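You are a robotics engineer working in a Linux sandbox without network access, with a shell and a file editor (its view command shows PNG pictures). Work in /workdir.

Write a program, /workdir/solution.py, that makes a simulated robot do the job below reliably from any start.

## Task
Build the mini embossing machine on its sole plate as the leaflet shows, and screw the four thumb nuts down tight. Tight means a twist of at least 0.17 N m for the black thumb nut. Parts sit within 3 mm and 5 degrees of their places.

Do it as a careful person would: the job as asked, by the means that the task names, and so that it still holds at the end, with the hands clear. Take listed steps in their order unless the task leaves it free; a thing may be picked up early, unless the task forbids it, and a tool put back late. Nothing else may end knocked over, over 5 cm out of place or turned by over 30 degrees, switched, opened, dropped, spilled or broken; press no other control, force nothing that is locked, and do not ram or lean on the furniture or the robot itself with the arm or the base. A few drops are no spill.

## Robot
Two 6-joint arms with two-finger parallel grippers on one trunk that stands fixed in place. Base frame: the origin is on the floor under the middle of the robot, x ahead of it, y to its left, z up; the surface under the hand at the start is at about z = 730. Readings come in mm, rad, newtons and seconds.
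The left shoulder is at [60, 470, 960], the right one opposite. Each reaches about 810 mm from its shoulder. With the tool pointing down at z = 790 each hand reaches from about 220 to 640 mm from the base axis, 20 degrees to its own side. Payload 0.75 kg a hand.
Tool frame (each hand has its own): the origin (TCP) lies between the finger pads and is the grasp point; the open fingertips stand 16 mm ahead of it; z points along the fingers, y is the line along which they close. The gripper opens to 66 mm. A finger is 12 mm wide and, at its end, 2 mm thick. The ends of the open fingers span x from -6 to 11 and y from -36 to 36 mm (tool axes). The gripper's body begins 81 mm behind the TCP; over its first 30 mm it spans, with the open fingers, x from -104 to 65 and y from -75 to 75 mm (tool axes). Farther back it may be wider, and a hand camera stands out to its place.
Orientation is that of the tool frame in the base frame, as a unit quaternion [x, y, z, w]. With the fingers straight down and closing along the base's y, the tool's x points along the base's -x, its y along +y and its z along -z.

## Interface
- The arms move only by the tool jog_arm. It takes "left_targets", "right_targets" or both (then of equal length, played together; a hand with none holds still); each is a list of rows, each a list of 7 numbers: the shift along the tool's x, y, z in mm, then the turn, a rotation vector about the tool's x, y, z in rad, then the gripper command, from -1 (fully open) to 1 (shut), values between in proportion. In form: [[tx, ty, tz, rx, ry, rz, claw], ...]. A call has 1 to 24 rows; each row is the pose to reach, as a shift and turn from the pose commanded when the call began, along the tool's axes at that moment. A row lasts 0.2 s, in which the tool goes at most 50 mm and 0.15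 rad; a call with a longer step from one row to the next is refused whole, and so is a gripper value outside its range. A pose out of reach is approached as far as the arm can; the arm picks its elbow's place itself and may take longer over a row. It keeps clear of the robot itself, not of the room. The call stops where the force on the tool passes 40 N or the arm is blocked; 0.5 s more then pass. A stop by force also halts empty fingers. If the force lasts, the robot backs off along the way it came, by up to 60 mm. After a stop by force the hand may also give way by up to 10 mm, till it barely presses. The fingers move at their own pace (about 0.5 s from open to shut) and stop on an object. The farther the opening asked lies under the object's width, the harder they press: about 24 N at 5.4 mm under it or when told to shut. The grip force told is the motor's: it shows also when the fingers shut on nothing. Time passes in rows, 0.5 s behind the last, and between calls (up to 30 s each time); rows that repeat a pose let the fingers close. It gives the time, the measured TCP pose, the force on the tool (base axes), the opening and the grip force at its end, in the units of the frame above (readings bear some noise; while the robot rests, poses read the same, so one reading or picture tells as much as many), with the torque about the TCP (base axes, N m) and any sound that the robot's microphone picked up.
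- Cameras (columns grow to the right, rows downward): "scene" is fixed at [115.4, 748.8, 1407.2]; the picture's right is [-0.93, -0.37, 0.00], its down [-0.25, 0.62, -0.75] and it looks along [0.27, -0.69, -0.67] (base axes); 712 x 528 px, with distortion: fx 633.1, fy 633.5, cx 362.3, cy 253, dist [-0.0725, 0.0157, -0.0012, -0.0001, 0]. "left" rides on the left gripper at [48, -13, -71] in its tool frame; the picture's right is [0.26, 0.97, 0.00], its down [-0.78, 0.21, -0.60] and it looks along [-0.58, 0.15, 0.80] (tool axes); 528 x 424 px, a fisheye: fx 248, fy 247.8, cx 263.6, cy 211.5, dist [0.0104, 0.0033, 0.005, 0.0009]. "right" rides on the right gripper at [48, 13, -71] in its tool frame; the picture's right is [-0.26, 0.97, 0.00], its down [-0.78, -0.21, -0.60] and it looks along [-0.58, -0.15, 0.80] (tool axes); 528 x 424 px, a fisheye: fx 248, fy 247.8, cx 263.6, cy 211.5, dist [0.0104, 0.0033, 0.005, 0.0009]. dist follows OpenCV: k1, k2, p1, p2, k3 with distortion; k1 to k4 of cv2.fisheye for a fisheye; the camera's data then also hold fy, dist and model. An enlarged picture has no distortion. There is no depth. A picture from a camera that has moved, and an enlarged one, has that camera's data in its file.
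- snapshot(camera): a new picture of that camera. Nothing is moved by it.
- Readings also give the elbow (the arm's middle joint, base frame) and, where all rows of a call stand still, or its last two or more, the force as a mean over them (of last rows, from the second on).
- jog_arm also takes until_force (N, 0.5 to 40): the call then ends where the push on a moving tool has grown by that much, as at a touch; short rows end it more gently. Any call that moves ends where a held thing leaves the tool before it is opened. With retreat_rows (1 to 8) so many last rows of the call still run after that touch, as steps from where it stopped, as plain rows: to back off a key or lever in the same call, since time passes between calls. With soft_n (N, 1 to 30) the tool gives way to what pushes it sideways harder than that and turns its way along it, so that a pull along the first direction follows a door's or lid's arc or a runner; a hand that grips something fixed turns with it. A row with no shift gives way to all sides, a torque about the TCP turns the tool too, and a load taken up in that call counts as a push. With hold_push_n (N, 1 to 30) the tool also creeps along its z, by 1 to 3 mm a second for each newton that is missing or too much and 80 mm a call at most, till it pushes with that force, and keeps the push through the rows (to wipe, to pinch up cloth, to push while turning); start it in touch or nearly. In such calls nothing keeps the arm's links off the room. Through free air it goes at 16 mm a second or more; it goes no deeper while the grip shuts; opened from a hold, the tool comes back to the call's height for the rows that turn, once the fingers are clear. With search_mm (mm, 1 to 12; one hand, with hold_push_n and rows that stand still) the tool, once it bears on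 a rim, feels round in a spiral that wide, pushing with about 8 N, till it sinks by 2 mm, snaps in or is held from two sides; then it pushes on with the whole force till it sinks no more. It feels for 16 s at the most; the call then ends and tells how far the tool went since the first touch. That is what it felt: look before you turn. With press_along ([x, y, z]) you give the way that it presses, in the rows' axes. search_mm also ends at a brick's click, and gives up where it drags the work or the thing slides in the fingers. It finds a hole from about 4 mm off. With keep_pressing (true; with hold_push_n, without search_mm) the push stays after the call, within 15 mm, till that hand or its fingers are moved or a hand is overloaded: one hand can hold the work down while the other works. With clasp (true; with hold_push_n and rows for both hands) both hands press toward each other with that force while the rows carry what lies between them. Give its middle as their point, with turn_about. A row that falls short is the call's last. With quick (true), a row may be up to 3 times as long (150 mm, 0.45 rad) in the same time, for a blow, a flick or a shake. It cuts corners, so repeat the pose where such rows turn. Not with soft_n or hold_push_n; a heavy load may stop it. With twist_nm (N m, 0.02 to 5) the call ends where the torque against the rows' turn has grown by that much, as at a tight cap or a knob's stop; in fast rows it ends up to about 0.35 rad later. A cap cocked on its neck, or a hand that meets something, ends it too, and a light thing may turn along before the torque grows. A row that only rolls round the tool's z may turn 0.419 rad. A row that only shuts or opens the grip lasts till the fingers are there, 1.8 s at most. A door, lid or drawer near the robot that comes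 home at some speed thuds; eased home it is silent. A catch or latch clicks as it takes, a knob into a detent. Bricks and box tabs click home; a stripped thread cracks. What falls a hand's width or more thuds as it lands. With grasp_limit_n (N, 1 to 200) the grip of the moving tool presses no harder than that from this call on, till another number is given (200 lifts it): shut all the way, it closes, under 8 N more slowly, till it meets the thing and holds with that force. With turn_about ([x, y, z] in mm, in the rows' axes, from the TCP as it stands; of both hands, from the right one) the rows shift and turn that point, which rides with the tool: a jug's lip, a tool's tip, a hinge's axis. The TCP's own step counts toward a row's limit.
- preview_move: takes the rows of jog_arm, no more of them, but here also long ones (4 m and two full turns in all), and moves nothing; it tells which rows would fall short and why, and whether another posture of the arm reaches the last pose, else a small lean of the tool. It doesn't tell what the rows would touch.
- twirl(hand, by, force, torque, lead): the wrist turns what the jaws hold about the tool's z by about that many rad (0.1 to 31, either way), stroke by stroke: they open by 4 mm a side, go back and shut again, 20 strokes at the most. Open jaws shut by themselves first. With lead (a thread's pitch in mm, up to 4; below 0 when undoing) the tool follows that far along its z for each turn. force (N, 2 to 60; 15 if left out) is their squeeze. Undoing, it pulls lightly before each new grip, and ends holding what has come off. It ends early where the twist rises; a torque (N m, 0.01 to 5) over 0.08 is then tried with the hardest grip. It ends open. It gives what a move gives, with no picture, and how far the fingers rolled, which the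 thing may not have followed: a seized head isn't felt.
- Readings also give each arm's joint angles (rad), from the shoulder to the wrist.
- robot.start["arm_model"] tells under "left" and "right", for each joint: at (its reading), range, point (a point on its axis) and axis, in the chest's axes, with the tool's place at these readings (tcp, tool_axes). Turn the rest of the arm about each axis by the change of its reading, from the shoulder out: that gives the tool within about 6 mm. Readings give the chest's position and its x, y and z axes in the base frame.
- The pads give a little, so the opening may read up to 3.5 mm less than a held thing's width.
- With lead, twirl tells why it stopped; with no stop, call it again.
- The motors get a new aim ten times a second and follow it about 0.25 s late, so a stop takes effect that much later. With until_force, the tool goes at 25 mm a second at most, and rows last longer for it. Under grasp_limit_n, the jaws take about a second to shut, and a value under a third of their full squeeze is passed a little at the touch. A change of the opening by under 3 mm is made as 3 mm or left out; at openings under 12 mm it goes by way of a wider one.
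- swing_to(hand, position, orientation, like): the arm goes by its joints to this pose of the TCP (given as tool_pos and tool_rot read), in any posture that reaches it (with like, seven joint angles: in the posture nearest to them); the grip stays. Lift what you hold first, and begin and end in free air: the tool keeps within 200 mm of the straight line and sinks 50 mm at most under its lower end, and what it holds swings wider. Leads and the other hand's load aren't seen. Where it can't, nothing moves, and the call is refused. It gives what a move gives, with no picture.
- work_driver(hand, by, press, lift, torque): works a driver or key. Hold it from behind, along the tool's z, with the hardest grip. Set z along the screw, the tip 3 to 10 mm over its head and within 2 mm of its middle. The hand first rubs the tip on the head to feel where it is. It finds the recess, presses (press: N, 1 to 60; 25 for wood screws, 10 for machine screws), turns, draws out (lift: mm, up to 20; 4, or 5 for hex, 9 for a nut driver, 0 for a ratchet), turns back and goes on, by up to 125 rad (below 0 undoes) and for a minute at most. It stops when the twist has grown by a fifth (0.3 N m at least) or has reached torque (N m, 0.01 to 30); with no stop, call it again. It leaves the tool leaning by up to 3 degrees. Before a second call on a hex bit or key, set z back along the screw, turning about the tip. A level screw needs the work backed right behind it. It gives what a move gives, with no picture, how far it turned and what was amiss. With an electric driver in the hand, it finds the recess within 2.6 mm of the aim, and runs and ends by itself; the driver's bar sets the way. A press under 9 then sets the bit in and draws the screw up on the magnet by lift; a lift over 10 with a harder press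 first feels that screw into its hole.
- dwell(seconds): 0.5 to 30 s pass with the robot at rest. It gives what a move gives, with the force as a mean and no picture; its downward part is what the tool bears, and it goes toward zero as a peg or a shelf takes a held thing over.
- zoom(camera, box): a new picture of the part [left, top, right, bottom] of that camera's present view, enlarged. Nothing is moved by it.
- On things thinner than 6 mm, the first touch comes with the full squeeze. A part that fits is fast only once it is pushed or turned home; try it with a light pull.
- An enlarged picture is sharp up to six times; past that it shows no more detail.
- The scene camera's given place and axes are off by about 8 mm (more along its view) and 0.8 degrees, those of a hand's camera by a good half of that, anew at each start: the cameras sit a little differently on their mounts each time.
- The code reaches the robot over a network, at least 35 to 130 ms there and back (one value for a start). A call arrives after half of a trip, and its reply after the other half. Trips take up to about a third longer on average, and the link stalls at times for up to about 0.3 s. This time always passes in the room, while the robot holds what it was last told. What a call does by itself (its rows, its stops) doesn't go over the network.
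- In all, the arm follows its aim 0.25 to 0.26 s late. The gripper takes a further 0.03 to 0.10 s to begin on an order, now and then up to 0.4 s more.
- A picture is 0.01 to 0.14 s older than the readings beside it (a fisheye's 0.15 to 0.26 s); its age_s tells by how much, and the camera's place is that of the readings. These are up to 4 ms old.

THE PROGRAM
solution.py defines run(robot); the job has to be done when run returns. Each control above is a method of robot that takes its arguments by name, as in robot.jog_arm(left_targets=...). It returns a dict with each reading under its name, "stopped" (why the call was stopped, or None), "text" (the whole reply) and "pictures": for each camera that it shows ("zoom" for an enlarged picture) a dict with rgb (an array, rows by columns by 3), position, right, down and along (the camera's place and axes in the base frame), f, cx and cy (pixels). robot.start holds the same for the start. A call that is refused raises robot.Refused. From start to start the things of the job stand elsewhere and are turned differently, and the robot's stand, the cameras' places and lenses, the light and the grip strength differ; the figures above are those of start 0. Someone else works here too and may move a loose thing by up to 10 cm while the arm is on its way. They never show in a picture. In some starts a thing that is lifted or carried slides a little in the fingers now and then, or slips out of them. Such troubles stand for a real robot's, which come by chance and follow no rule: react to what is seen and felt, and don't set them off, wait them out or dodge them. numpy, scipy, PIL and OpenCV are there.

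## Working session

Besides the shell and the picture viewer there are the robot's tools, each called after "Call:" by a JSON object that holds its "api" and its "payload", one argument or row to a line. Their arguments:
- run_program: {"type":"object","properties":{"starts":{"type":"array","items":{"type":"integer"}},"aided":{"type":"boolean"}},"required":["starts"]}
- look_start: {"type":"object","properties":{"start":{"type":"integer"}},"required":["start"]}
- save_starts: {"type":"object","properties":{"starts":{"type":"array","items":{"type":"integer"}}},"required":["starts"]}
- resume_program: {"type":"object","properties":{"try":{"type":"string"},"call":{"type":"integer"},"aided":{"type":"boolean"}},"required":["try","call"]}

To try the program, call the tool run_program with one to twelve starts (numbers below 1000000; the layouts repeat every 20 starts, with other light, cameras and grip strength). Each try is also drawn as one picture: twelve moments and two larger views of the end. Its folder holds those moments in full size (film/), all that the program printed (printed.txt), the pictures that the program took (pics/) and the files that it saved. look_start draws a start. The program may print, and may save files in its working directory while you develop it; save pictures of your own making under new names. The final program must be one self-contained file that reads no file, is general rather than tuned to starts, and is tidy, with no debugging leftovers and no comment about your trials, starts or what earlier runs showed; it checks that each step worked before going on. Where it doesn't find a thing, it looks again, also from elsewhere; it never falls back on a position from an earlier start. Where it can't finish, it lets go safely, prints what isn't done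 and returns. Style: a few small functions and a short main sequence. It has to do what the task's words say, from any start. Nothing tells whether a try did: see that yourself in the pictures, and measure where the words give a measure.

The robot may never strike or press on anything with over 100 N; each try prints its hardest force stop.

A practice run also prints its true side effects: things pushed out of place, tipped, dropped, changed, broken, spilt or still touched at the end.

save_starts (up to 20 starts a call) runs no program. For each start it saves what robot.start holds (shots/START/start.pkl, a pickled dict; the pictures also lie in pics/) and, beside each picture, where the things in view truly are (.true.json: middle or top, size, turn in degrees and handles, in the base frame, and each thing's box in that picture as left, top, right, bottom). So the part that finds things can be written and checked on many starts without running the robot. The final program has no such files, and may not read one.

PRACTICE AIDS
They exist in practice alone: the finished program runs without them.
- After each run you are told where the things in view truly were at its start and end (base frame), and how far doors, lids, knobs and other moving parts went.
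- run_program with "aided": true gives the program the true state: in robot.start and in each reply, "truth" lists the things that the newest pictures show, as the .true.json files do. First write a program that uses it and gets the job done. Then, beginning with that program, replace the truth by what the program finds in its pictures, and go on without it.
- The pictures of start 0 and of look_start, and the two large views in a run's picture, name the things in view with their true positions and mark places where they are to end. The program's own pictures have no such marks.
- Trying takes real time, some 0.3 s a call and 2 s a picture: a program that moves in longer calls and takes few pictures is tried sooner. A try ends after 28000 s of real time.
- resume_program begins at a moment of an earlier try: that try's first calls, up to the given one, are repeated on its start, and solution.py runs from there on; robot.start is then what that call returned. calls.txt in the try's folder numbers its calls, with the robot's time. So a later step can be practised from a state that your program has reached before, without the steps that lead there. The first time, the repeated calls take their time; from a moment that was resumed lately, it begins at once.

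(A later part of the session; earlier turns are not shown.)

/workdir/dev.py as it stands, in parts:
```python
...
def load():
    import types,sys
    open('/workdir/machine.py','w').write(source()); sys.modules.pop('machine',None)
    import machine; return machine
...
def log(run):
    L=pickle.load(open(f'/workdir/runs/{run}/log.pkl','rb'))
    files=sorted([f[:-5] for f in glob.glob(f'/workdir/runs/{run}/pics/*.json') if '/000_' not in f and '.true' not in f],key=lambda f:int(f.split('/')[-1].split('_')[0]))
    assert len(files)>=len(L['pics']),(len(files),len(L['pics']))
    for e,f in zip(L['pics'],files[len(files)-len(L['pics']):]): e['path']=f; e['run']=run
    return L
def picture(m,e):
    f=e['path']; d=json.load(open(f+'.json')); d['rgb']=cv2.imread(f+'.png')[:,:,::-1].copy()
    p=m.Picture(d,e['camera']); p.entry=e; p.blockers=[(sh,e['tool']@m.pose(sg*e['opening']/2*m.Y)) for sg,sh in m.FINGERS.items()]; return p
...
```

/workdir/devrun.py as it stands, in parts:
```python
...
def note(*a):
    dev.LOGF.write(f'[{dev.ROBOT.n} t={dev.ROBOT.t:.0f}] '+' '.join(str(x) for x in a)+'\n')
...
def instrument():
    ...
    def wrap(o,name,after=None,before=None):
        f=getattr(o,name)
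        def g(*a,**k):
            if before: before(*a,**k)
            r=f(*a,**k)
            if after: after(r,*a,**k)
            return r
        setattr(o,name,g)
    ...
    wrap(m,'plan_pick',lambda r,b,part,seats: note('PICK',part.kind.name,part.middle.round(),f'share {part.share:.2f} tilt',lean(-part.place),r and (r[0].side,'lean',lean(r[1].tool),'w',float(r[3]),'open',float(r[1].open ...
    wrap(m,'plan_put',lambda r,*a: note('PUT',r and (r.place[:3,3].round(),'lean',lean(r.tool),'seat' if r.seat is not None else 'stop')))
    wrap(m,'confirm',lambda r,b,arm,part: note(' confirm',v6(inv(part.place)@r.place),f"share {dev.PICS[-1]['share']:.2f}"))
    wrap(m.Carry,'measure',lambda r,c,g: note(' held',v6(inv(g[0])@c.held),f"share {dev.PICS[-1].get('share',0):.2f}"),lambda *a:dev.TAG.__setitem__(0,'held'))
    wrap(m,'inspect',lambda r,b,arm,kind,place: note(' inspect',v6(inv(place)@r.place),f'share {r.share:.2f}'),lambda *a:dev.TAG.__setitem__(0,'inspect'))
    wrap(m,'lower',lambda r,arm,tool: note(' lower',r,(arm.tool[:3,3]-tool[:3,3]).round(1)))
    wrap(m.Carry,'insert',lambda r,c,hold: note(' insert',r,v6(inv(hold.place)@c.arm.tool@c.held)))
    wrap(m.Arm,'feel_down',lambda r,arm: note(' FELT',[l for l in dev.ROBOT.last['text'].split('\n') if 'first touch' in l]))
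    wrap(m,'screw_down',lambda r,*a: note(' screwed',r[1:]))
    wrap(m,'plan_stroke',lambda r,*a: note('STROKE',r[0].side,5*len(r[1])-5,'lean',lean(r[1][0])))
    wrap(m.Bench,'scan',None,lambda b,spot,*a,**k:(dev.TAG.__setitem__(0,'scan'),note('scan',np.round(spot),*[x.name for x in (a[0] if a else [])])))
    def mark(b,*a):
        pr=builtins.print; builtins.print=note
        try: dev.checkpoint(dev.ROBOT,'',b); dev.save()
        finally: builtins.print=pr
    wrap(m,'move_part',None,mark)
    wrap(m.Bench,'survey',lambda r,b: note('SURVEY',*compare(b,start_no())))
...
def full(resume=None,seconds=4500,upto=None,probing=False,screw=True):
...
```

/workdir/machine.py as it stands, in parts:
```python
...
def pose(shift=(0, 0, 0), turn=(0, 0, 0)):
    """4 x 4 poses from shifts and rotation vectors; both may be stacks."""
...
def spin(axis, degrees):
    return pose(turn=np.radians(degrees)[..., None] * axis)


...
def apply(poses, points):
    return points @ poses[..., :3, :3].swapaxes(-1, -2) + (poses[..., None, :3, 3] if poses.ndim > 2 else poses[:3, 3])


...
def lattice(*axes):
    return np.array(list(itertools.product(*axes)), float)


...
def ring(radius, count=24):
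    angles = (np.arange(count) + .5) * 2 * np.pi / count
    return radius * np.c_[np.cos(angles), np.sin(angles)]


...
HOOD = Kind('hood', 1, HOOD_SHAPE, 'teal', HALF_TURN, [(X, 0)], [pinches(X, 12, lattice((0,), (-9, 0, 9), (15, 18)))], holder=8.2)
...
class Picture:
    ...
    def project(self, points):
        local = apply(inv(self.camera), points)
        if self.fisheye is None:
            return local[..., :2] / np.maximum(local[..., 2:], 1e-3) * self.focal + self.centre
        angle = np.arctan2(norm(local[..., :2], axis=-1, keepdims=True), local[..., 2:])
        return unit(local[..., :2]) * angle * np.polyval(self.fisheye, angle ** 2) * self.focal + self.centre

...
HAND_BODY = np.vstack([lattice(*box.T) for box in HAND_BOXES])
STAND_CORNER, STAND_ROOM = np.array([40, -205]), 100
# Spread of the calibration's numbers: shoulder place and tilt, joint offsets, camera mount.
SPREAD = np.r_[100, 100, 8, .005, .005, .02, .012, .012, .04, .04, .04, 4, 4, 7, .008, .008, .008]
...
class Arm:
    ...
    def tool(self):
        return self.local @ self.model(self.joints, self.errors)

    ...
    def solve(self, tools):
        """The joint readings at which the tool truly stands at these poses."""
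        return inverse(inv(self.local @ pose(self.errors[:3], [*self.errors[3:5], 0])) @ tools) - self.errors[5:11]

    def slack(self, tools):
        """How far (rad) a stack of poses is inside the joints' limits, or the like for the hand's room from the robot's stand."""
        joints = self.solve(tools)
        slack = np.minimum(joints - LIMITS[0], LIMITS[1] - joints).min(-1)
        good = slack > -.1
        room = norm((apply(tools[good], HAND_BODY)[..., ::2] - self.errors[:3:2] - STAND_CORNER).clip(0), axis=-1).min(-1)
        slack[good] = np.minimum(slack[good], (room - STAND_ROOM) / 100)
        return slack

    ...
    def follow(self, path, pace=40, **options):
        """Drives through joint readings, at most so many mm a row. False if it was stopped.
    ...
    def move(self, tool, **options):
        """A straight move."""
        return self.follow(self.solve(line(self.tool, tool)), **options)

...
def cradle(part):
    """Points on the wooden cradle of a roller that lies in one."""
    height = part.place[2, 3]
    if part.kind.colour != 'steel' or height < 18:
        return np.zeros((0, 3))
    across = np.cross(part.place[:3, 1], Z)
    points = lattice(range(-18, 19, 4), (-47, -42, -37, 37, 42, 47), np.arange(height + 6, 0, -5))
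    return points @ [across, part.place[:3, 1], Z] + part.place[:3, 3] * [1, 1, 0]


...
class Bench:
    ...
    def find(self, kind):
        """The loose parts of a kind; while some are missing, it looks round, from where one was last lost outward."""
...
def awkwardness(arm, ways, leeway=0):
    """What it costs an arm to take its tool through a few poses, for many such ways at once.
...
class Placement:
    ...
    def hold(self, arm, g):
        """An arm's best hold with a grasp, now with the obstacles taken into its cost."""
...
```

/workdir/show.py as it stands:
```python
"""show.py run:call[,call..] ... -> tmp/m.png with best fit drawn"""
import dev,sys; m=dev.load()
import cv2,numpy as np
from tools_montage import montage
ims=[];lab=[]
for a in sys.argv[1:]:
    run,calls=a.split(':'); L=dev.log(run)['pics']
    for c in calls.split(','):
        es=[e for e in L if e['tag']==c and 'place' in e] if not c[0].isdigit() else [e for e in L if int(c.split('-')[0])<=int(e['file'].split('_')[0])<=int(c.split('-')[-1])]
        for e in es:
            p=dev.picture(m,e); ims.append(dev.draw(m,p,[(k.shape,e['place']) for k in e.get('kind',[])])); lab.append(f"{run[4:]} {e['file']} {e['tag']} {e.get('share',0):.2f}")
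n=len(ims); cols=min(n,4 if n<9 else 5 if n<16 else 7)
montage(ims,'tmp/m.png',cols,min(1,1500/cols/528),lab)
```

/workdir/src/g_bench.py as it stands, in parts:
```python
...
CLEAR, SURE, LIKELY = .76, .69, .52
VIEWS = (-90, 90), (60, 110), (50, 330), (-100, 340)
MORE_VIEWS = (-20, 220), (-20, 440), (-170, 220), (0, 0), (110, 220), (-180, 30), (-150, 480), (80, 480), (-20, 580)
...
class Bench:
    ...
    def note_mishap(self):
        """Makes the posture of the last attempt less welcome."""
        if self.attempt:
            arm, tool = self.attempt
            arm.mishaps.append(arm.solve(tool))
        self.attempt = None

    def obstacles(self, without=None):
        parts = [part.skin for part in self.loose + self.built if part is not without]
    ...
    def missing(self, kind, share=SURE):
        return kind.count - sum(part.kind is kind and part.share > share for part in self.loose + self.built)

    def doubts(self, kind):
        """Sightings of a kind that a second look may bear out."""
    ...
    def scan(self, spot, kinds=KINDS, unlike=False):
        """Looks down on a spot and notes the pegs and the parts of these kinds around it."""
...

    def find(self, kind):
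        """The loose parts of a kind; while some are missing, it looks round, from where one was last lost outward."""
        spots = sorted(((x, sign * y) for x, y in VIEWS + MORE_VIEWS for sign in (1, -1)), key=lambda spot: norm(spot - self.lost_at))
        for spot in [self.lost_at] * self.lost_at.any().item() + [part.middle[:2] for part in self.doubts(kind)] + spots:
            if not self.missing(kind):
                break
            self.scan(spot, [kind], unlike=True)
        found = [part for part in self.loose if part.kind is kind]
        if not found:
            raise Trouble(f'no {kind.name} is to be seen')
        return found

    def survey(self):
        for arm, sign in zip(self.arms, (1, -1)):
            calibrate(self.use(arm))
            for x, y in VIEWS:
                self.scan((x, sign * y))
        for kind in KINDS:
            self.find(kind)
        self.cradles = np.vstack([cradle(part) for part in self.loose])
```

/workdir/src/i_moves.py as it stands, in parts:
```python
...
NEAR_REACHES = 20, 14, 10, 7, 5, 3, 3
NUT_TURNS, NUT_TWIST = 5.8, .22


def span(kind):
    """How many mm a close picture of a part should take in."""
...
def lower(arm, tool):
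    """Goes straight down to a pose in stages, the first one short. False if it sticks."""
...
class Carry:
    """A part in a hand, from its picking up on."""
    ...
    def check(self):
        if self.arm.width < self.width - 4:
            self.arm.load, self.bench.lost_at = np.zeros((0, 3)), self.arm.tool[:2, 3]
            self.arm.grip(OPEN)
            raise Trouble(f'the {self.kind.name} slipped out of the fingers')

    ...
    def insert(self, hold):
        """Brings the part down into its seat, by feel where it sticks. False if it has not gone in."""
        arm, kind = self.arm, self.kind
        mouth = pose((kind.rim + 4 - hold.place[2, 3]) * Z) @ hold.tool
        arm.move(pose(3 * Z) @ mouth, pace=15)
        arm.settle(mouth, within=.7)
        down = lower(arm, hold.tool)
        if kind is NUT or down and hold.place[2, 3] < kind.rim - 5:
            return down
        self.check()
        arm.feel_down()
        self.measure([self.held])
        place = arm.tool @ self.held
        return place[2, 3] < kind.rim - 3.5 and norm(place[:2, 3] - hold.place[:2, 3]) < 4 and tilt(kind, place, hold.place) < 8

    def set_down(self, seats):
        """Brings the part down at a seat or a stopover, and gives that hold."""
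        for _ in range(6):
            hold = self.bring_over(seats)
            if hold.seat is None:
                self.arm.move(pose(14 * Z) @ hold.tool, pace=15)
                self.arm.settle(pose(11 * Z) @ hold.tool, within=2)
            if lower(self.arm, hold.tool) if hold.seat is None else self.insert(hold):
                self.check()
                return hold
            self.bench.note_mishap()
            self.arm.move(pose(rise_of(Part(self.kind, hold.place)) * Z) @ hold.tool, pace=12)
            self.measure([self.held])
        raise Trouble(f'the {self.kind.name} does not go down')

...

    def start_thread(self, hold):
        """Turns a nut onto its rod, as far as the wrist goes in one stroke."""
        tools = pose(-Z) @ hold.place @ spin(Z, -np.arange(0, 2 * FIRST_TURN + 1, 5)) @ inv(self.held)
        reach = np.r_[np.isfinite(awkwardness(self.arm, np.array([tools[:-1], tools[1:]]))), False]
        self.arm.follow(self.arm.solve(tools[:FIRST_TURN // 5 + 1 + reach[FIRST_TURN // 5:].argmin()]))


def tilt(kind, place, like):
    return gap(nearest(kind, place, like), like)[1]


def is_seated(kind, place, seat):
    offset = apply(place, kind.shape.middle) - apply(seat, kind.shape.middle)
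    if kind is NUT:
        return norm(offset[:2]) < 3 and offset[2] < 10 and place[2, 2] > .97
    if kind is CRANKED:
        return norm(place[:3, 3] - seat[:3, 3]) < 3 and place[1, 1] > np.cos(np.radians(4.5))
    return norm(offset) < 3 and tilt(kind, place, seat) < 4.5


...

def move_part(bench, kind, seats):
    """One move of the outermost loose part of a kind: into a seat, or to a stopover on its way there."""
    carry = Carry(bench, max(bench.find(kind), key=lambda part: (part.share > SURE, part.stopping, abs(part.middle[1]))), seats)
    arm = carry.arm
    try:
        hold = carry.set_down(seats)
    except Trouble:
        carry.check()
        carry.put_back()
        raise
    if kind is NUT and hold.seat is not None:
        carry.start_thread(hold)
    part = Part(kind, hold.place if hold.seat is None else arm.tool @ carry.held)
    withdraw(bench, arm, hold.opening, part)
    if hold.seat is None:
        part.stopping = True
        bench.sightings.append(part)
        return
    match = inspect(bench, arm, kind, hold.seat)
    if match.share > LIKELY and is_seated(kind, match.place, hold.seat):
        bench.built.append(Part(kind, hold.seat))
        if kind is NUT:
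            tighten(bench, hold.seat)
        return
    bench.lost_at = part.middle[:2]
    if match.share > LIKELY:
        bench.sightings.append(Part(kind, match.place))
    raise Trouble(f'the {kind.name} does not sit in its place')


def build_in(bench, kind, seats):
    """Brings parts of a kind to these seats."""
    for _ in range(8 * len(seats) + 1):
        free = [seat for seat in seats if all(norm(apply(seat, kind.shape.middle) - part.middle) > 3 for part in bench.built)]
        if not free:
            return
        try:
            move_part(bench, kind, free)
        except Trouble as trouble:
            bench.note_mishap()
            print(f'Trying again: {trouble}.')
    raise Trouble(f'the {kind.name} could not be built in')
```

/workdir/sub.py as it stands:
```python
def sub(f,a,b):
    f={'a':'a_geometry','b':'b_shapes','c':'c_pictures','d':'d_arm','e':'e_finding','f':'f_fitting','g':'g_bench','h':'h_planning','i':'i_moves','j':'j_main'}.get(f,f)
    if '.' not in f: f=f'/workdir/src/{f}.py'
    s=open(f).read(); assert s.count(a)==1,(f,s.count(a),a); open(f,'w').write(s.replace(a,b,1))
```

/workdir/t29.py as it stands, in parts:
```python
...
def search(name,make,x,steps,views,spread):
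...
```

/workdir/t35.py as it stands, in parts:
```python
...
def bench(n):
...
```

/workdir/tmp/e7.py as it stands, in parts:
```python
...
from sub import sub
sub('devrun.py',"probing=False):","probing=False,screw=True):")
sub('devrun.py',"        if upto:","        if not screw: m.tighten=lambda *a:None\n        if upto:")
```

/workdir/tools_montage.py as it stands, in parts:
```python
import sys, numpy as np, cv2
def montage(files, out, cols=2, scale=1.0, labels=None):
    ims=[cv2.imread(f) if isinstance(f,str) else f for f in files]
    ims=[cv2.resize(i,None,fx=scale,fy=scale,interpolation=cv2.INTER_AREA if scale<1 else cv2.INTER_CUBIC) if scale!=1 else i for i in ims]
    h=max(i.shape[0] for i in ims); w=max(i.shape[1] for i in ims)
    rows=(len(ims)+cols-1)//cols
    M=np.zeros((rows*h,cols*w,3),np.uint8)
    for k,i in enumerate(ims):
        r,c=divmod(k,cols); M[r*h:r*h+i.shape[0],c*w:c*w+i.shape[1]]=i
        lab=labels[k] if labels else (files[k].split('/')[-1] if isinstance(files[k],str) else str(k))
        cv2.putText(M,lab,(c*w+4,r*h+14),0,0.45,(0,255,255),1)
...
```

```bash
cd /workdir && export OPENBLAS_NUM_THREADS=1; awk -F'[][ ]' '$2>=522 && $2<=566' runs/025_start45/log.txt | cut -c1-160; python3 show.py 025_start45:522-566
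```

```text
[522 t=762]    jog r 6 tip [ -33.1 -428.6   38.3] lean 45 w 22.9 F [ 9.2 -2.9 -9.7] M [-0.19 -0.16 -0.2 ] 
[523 t=762]  held [-0.4  0.7 -0.5  0.3 -0.1  0.3] share 0.68
[523 t=762] PUT (array([-145.,  -60.,   11.]), 'lean', 45, 'stop')
[524 t=769]    jog r 23 tip [-102.6 -111.3  155.5] lean 43 w 22.9 F [-8.2 -6.9  2.1] M [-0.05  0.2   0.2 ] 
[525 t=771]    jog r 5 tip [-144.8  -48.2  144.9] lean 43 w 22.9 F [-7.9 -8.9  2.3] M [0.03 0.25 0.19] 
[526 t=772]    jog r 4 tip [-139.9  -48.2   59.7] lean 44 w 22.9 F [1.5 1.7 4.7] M [0.02 0.04 0.15] 
[528 t=772]  held [ 0.5 -0.4  1.1  0.5 -0.1  0.3] share 0.56
[529 t=774]    jog r 4 tip [-144.4  -49.    25.7] lean 44 w 22.9 F [3.4 0.7 4.9] M [ 0.   -0.05  0.01] 
[530 t=775]    jog r 2 tip [-145.1  -48.4   23.5] lean 44 w 22.9 F [-6.3 -6.8  6.7] M [-0.22 -0.21 -0.1 ] 
[531 t=776]    jog r 2 tip [-145.4  -46.3   25.1] lean 44 w 22.9 F [-4.3 -2.8  2.3] M [-0.22 -0.21 -0.08] 
[532 t=777]    jog r 3 tip [-144.4  -47.2   15.1] lean 44 w 22.9 F [-7.9 -8.5  8.4] M [-0.12 -0.07 -0.04] 
[533 t=778]    jog r 2 tip [-144.   -46.8   15.2] lean 45 w 22.9 F [-4.9 -7.3  7.8] M [0.13 0.14 0.21] 
[533 t=778]  lower True [0.9 0.1 0.9]
[534 t=779]    jog r 1 tip [-144.8  -47.4   13.5] lean 44 w 37.1 F [-6.5 -7.   5.9] M [ 0.05  0.01 -0.05] 
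[535 t=781]    jog r 6 tip [-143.8  -58.7   57.6] lean 44 w 37.1 F [ 5.8  7.4 -8.8] M [-0.09 -0.14 -0.18] 
[536 t=782]    jog r 1 tip [-144.8  -58.    58.5] lean 44 w 66.1 F [ 8.2  7.7 -7.3] M [0.   0.06 0.15] 
[536 t=782] [checkpoint : call 536, t=782]
[536 t=782] PICK thumb nut [-145.  -50.   11.] share 1.00 tilt 90 ('left', 'lean', 30, 'w', 23.0, 'open', 41.0, 'cost', 4.0, 'seat', 'skew', 0)
[537 t=786]    jog r 13 tip [ -10.2 -355.3  238.9] lean 14 w 66.1 F [ 2.   1.8 -7.3] M [ 0.14 -0.24 -0.02] 
[538 t=789]    jog l 13 tip [-150.5  -37.5  137.2] lean 29 w 65.5 F [-7.4 13.7  0.9] M [ 0.28  0.12 -0.18] 
[539 t=790]    jog l 4 tip [-144.6  -41.2   58.5] lean 30 w 65.5 F [ 1.6 -3.8  4.2] M [ 0.29  0.19 -0.12] 
[541 t=790] SAY Trying again: the thumb nut is not where it was seen.
[541 t=790] [checkpoint : call 541, t=790]
[541 t=790] scan [-145.  -50.] thumb nut
[542 t=795]    jog l 15 tip [-14.8 345.2 239. ] lean 12 w 65.5 F [14.1 -4.7  1.2] M [-0.2  -0.28  0.01] 
[543 t=798]    jog r 11 tip [-143.5  -44.6  168.9] lean 25 w 66.1 F [-10.4 -23.9  -2.5] M [ 0.26 -0.04  0.14] 
[545 t=798] scan [-180  -30] thumb nut
[546 t=802]    jog r 14 tip [-186.4  -34.7  169.9] lean 24 w 66.1 F [ 6.1 14.2 -1.5] M [-0.24  0.15 -0.12] 
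[549 t=802] scan [-90 -90] thumb nut
[550 t=806]    jog r 15 tip [-91.5 -81.8 171.7] lean 24 w 66.1 F [-12.9 -20.9  -3.5] M [ 0.23 -0.16  0.14] 
[553 t=806] scan [-180   30] thumb nut
[554 t=810]    jog r 9 tip [ -11.  -351.9  239.6] lean 14 w 66.1 F [13.5  5.5  2.1] M [-0.17  0.24  0.  ] 
[555 t=812]    jog l 11 tip [-168.2   28.9  171.4] lean 25 w 65.5 F [-15.   23.8  -5.2] M [-0.18 -0.28  0.02] 
[558 t=812] scan [-90  90] thumb nut
[559 t=817]    jog l 17 tip [-92.9 104.4 179.5] lean 24 w 65.5 F [ 10.7 -11.2   0.2] M [ 0.19  0.3  -0.04] 
[561 t=817] scan [0 0] thumb nut
[562 t=820]    jog l 7 tip [ 18.5  47.3 168.2] lean 36 w 65.5 F [-23.4  14.6  -2.3] M [-0.01 -0.31  0.13] 
[566 t=820] PICK thumb nut [-154. -405.   -7.] share 0.77 tilt 0 ('right', 'lean', 22, 'w', 23.0, 'open', 41.0, 'cost', 1.6, 'seat', 'skew', 0)
```

View /workdir/tmp/m.png

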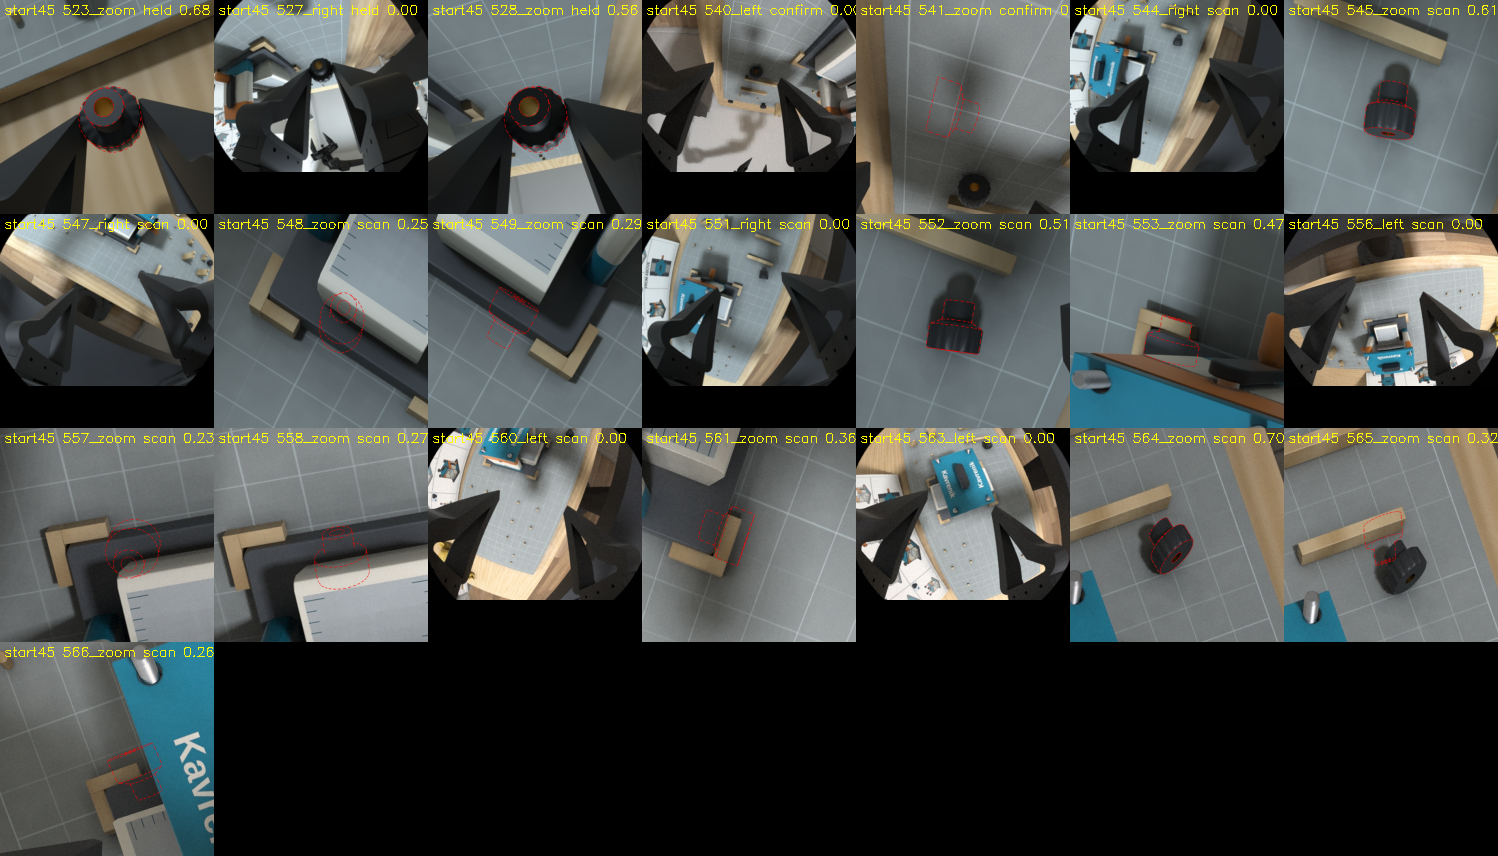

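```bash
cd /workdir && export OPENBLAS_NUM_THREADS=1
python3 - <<'EOF'
from sub import sub
# wall
sub('d',"STAND_CORNER, STAND_ROOM = np.array([40, -205]), 100\n","STAND_CORNER, STAND_ROOM, SIDE_ROOM = np.array([40, -205]), 100, 605\n")
sub('d','''"""How far (rad) a stack of poses is inside the joints' limits, or the like for the hand's room from the robot's stand."""''',
 '''"""How far (rad) a stack of poses is inside the joints' limits, or the like for the hand's room
        from the robot's stand and from what stands beside the table."""''')
sub('d','''        room = norm((apply(tools[good], HAND_BODY)[..., ::2] - self.errors[:3:2] - STAND_CORNER).clip(0), axis=-1).min(-1)
        slack[good] = np.minimum(slack[good], (room - STAND_ROOM) / 100)
''','''        body = apply(tools[good], HAND_BODY)
        room = norm((body[..., ::2] - self.errors[:3:2] - STAND_CORNER).clip(0), axis=-1) - STAND_ROOM
        slack[good] = np.minimum(slack[good], np.minimum(room, SIDE_ROOM - abs(body[..., 1])).min(-1) / 100)
''')
# nut
sub('i',"NUT_TURNS, NUT_TWIST = 5.8, .22\n","NUT_TURNS, NUT_TWIST = 5.8, .22\nSUNK_ON, ON_TOP = 108, 109.4\nRUB = np.insert(np.vstack([[0, 0], ring(1.5, 5)[[0, 2, 4, 1, 3]], [0, 0]]), 2, -4, axis=1)\n")
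sub('i','''        down = lower(arm, hold.tool)
        if kind is NUT or down and hold.place[2, 3] < kind.rim - 5:
            return down
''','''        if kind is NUT:
            return self.start_thread(hold)
        if lower(arm, hold.tool) and hold.place[2, 3] < kind.rim - 5:
            return True
''')
s=open('src/i_moves.py').read()
a=s.index('    def start_thread'); b=s.index('def tilt(')
s=s[:a].rstrip()+'\n\n\n'+s[b:]
s=s.replace('''    def set_down(self, seats):''','''    def start_thread(self, hold):
        """Rubs a nut on its rod till it sinks on, then turns it as far as the wrist goes. False if it stays on top."""
        arm = self.arm
        for shift in RUB:
            arm.move(pose(shift) @ hold.tool, pace=6)
            place = arm.tool @ self.held
            if place[2, 3] < SUNK_ON:
                break
        self.check()
        if not SUNK_ON - 3 < place[2, 3] < ON_TOP:
            return False
        tools = pose(place[:3, 3] - hold.place[:3, 3] - 2.5 * Z) @ hold.place @ spin(Z, -np.arange(0, 2 * FIRST_TURN + 1, 5)) @ inv(self.held)
        reach = np.r_[np.isfinite(awkwardness(arm, np.array([tools[:-1], tools[1:]]))), False]
        arm.follow(arm.solve(tools[:FIRST_TURN // 5 + 1 + reach[FIRST_TURN // 5:].argmin()]))
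        return True

    def set_down(self, seats):''')
s=s.replace('''    if kind is NUT and hold.seat is not None:
        carry.start_thread(hold)
''','')
s=s.replace('''def move_part(bench, kind, seats):
    """One move of the outermost loose part of a kind: into a seat, or to a stopover on its way there."""
    carry = Carry(bench, max(bench.find(kind), key=lambda part: (part.share > SURE, part.stopping, abs(part.middle[1]))), seats)
    arm = carry.arm
''','''def move_part(bench, part, seats):
    """One move of a loose part: into a seat, or to a stopover on its way there."""
    carry = Carry(bench, part, seats)
    arm, kind = carry.arm, part.kind
''')
s=s.replace('''    """Brings parts of a kind to these seats."""''','''    """Brings parts of a kind to these seats, the outermost first."""''')
s=s.replace('''        try:
            move_part(bench, kind, free)
''','''        part = max(bench.find(kind), key=lambda part: (part.share > SURE, part.stopping, abs(part.middle[1])))
        try:
            move_part(bench, part, free)
''')
open('src/i_moves.py','w').write(s)
EOF
grep -n "lost_at" src/*.py
```

```text
src/g_bench.py:48:        self.lost_at, self.attempt = np.zeros(2), None
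src/g_bench.py:84:        self.lost_at = part.middle[:2]
src/g_bench.py:120:        spots = sorted(((x, sign * y) for x, y in VIEWS + MORE_VIEWS for sign in (1, -1)), key=lambda spot: norm(spot - self.lost_at))
src/g_bench.py:121:        for spot in [self.lost_at] * self.lost_at.any().item() + [part.middle[:2] for part in self.doubts(kind)] + spots:
src/i_moves.py:99:            self.arm.load, self.bench.lost_at = np.zeros((0, 3)), self.arm.tool[:2, 3]
src/i_moves.py:284:    bench.lost_at = part.middle[:2]
```

```bash
cd /workdir && export OPENBLAS_NUM_THREADS=1; python3 - <<'EOF'
from sub import sub
s=open('src/g_bench.py').read()
a=s.index('    def find(self'); b=s.index('    def survey')
s=s[:a]+'''    def search(self, kind):
        """Looks round for the missing parts of a kind, from where one was last lost outward."""
        spots = sorted(((x, sign * y) for x, y in VIEWS + MORE_VIEWS for sign in (1, -1)), key=lambda spot: norm(spot - self.lost_at))
        for spot in [self.lost_at] * self.lost_at.any().item() + [part.middle[:2] for part in self.doubts(kind)] + spots:
            if self.missing(kind):
                self.scan(spot, [kind], unlike=True)
        self.searched.add(kind)

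    def find(self, kind):
        """The loose parts of a kind. Where a search has not found them all, it makes do with those that it has."""
        for _ in range(2):
            if kind not in self.searched or not any(part.kind is kind for part in self.loose):
                self.search(kind)
        return [part for part in self.loose if part.kind is kind]

'''+s[b:]
s=s.replace("            self.find(kind)\n","            self.search(kind)\n")
s=s.replace("self.lost_at, self.attempt = np.zeros(2), None","self.lost_at, self.searched, self.attempt = np.zeros(2), set(), None")
s=s.replace('''        """Makes the posture of the last attempt less welcome."""''','''        """Makes the posture of the last attempt less welcome, and a new search worth while."""''')
s=s.replace('''        self.attempt = None

''','''        self.searched, self.attempt = set(), None

''')
open('src/g_bench.py','w').write(s)
sub('i','''        part = max(bench.find(kind), key=lambda part: (part.share > SURE, part.stopping, abs(part.middle[1])))
        try:
            move_part(bench, part, free)
''','''        try:
            parts = bench.find(kind)
            if not parts:
                break
            move_part(bench, max(parts, key=lambda part: (part.share > SURE, part.stopping, abs(part.middle[1]))), free)
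''')
EOF
python3 - <<'EOF'
import dev,cv2,numpy as np
m=dev.load(); from machine import *
L=dev.log('025_start45')['pics']
es=[e for e in L if e['file'] in('551_right','544_right')]+[e for e in L if e['tag']=='scan' and e['file'].endswith('right') and 680<int(e['file'].split('_')[0])<760][:4]
ims=[]
for e in es:
    p=dev.picture(m,e); g=np.dstack([*np.meshgrid(np.arange(-180,140,.8),np.arange(-340,-90,.8)),np.full((313,400),4.)])
    ims.append(cv2.remap(p.rgb[:,:,::-1].copy(),p.project(g).astype(np.float32),None,cv2.INTER_LINEAR))
cv2.imwrite('tmp/m.png',np.vstack([np.hstack(ims[:3]),np.hstack(ims[3:6])]))
EOF
```

```text
(no output)
```

View /workdir/tmp/m.png

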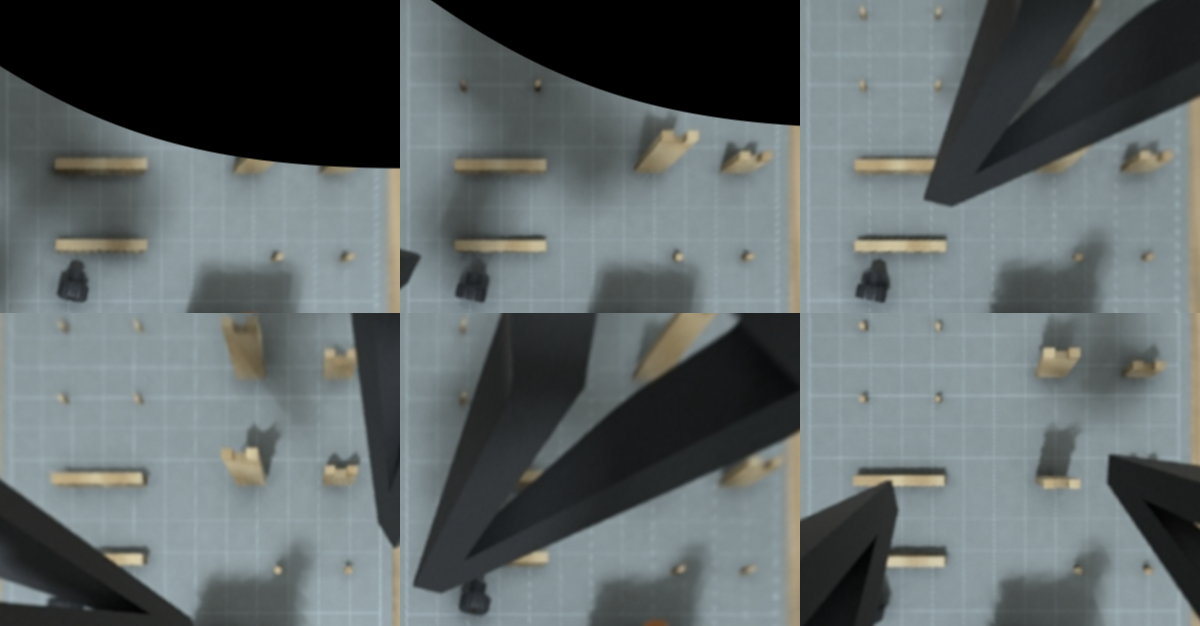

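```bash
cd /workdir && export OPENBLAS_NUM_THREADS=1; python3 - <<'EOF'
from sub import sub
sub('g','''    """Points on the wooden cradle of a roller that lies in one."""
    height = part.place[2, 3]
    if part.kind.colour != 'steel' or height < 18:
        return np.zeros((0, 3))
    across = np.cross(part.place[:3, 1], Z)
    points = lattice(range(-18, 19, 4), (-47, -42, -37, 37, 42, 47), np.arange(height + 6, 0, -5))
    return points @ [across, part.place[:3, 1], Z] + part.place[:3, 3] * [1, 1, 0]
''','''    """Points on the wooden cradle of a roller or the hood, where it lies in one."""
    height, along, points = part.place[2, 3], part.place[:3, 1], np.zeros((0, 3))
    if part.kind.colour == 'steel' and height > 18:
        points = lattice(range(-18, 19, 4), (-47, -42, -37, 37, 42, 47), np.arange(height + 6, 0, -5))
    elif part.kind is HOOD and height > 5:
        points = lattice(range(-36, 37, 4), (-36, -32, -28, 28, 32, 36), (4, 8))
    return points @ [np.cross(along, Z), along, Z] + part.place[:3, 3] * [1, 1, 0]
''')
sub('devrun.py',"    wrap(m,'screw_down'","    wrap(m.Carry,'start_thread',lambda r,c,hold: note(' THREAD',r,(c.arm.tool@c.held)[:3,3].round(1)))\n    wrap(m,'screw_down'")
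EOF
python3 dev.py; cat mock.py | head -60; timeout 500 python3 mock.py 3 2>&1 | tail -12 | cut -c1-250
cat > solution.py <<'EOF'
import sys; sys.path.insert(0,'/workdir')
from devrun import *
run=full(seconds=6000,probing=True)
EOF
```

```text
"""kinematic mock: whole flow on true layouts, checks limits and hand collisions"""
from t35 import *
import types
class Mock:
    class Refused(Exception): pass
    def __init__(s,b):
        s.b=b; s.t=0; s.n=0; s.cmd={a.side:a.read.copy() for a in b.arms}; s.w={a.side:66. for a in b.arms}; s.want=14; s.bad={}; s.last={}
    def jog_arm(s,**k):
        s.n+=1; s.t+=.6
        for a in s.b.arms:
            rows=k.get(a.side+'_targets')
            if not rows: continue
            rows=np.array(rows); assert len(rows)<=24; d=np.diff(rows[:,:6],axis=0,prepend=np.zeros((1,6)))
            assert norm(d[:,:3],axis=1).max()<=50 and norm(d[:,3:],axis=1).max()<=.15
            if 'search_mm' in k: rows[:,:3]=np.array(k['press_along'])*max(0,(a.tool@R.carry.held)[2,3]-10)
            Ts=s.cmd[a.side]@pose(rows[:,:3],rows[:,3:6]); s.cmd[a.side]=Ts[-1]; s.t+=.2*len(rows); o=(1-rows[-1,6])*33; s.w[a.side]=o if o>1 else s.want
            ob=s.b.obstacles(); W=pose(a.errors[:3])@Ts; tree=KDTree(ob)
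            for T in W:
                if o>1 or len(a.load):
                    c=clearance(T,s.w[a.side],ob) if not s.nut else 9; z=apply(T,hand_corners(s.w[a.side])); g=(z[:,2]-ground(z)).min()
                    if min(c,g+1)<0: s.bad.setdefault(s.tag+' hand',[]).append(round(float(min(c,g)),1))
                if a.slack(T[None])[0]<-.06: s.bad.setdefault(s.tag+' limit%d'%np.minimum(a.solve(T)-LIMITS[0],LIMITS[1]-a.solve(T)).argmin(),[]).append(round(float(a.slack(T[None])[0]),2))
        r={'stopped':None}
        if 'twist_nm' in k:
            s.strokes+=1
            if s.strokes>3: r['stopped']='torque'
        for a in s.b.arms:
            T=s.cmd[a.side]; r.update({a.side+'_tool_pos':T[:3,3]+a.shoulder,a.side+'_tool_rot':Rotation.from_matrix(T[:3,:3]).as_quat(),a.side+'_width':s.w[a.side],a.side+'_wrist_force':np.zeros(3),a.side+'_moment':np.zeros(3)})
        return r
m.PLAY=m.PLAY*1e-3; m.SHOULDER=m.SHOULDER*1e-3
m.Arm.look=lambda a:None; m.Arm.zoom=lambda a,*k:types.SimpleNamespace(blockers=[],camera=a.camera)
m.identify=lambda p,k,s,known=():Match(1,.9,known[0]); m.fit=lambda p,sh,T,*a:Match(1,.9,T)
pp=m.plan_pick; sd=m.screw_down
def plan(b,part,seats):
    r=pp(b,part,seats); R.tag=part.kind.name[:6]; R.moves+=1; R.nut=False
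    if r: R.want=r[3]-.5
    return r
def screw(*a): R.strokes=0; R.want=22.6; R.tag='screw'; R.nut=True; return sd(*a)
ins=m.Carry.insert
def insert(c,h): R.carry=c; return ins(c,h)
m.Carry.insert=insert; m.plan_pick=plan; m.screw_down=screw
for n in map(int,sys.argv[1:]):
    b=bench(n); R=Mock(b); R.moves=0; t=time.time()
    for a in b.arms: a.robot=R
    b.survey=lambda:None; b.scan=lambda *a,**k:None; m.Bench=lambda r:b
    m.run(R); m.Bench=Bench; print(n,'built',len(b.built),'moves',R.moves,'calls',R.n,'sim',round(R.t),'cpu',round(time.time()-t),{k:(len(v),min(v)) for k,v in R.bad.items()},flush=True)
Trying again: the thumb nut does not go down.
Trying again: the thumb nut does not go down.
Trying again: the thumb nut does not go down.
Trying again: the thumb nut does not go down.
Trying again: the thumb nut does not go down.
Trying again: the thumb nut does not go down.
Trying again: the thumb nut does not go down.
Trying again: the thumb nut does not go down.
Stopped: the thumb nut could not be built in. Not built in: thumb nut.
3 built 12 moves 31 calls 897 sim 1393 cpu 65 {'feed b hand': (2, -1.7), 'thumb  hand': (10, -6.5)}
```

```bash
cd /workdir && export OPENBLAS_NUM_THREADS=1; python3 - <<'EOF'
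from sub import sub
sub('i',"if not SUNK_ON - 3 < place[2, 3] < ON_TOP:","if place[2, 3] > ON_TOP:")
EOF
python3 dev.py; (timeout 280 python3 mock.py 3 17 9 2>&1 | tail -5 | cut -c1-250)& timeout 280 python3 mock.py 4 8 12 2>&1 | tail -5 | cut -c1-250; wait
```

```text
3 built 15 moves 19 calls 380 sim 755 cpu 27 {'feed b hand': (2, -1.7), 'thumb  hand': (10, -6.5)}
17 built 15 moves 17 calls 351 sim 713 cpu 17 {'feed b hand': (4, -1.5)}
9 built 15 moves 16 calls 333 sim 674 cpu 14 {'feed b hand': (4, -2.3)}
4 built 15 moves 19 calls 385 sim 781 cpu 38 {'feed b hand': (2, -1.9)}
8 built 15 moves 18 calls 362 sim 704 cpu 26 {}
12 built 15 moves 17 calls 353 sim 718 cpu 20 {'feed b hand': (2, -1.7)}
```

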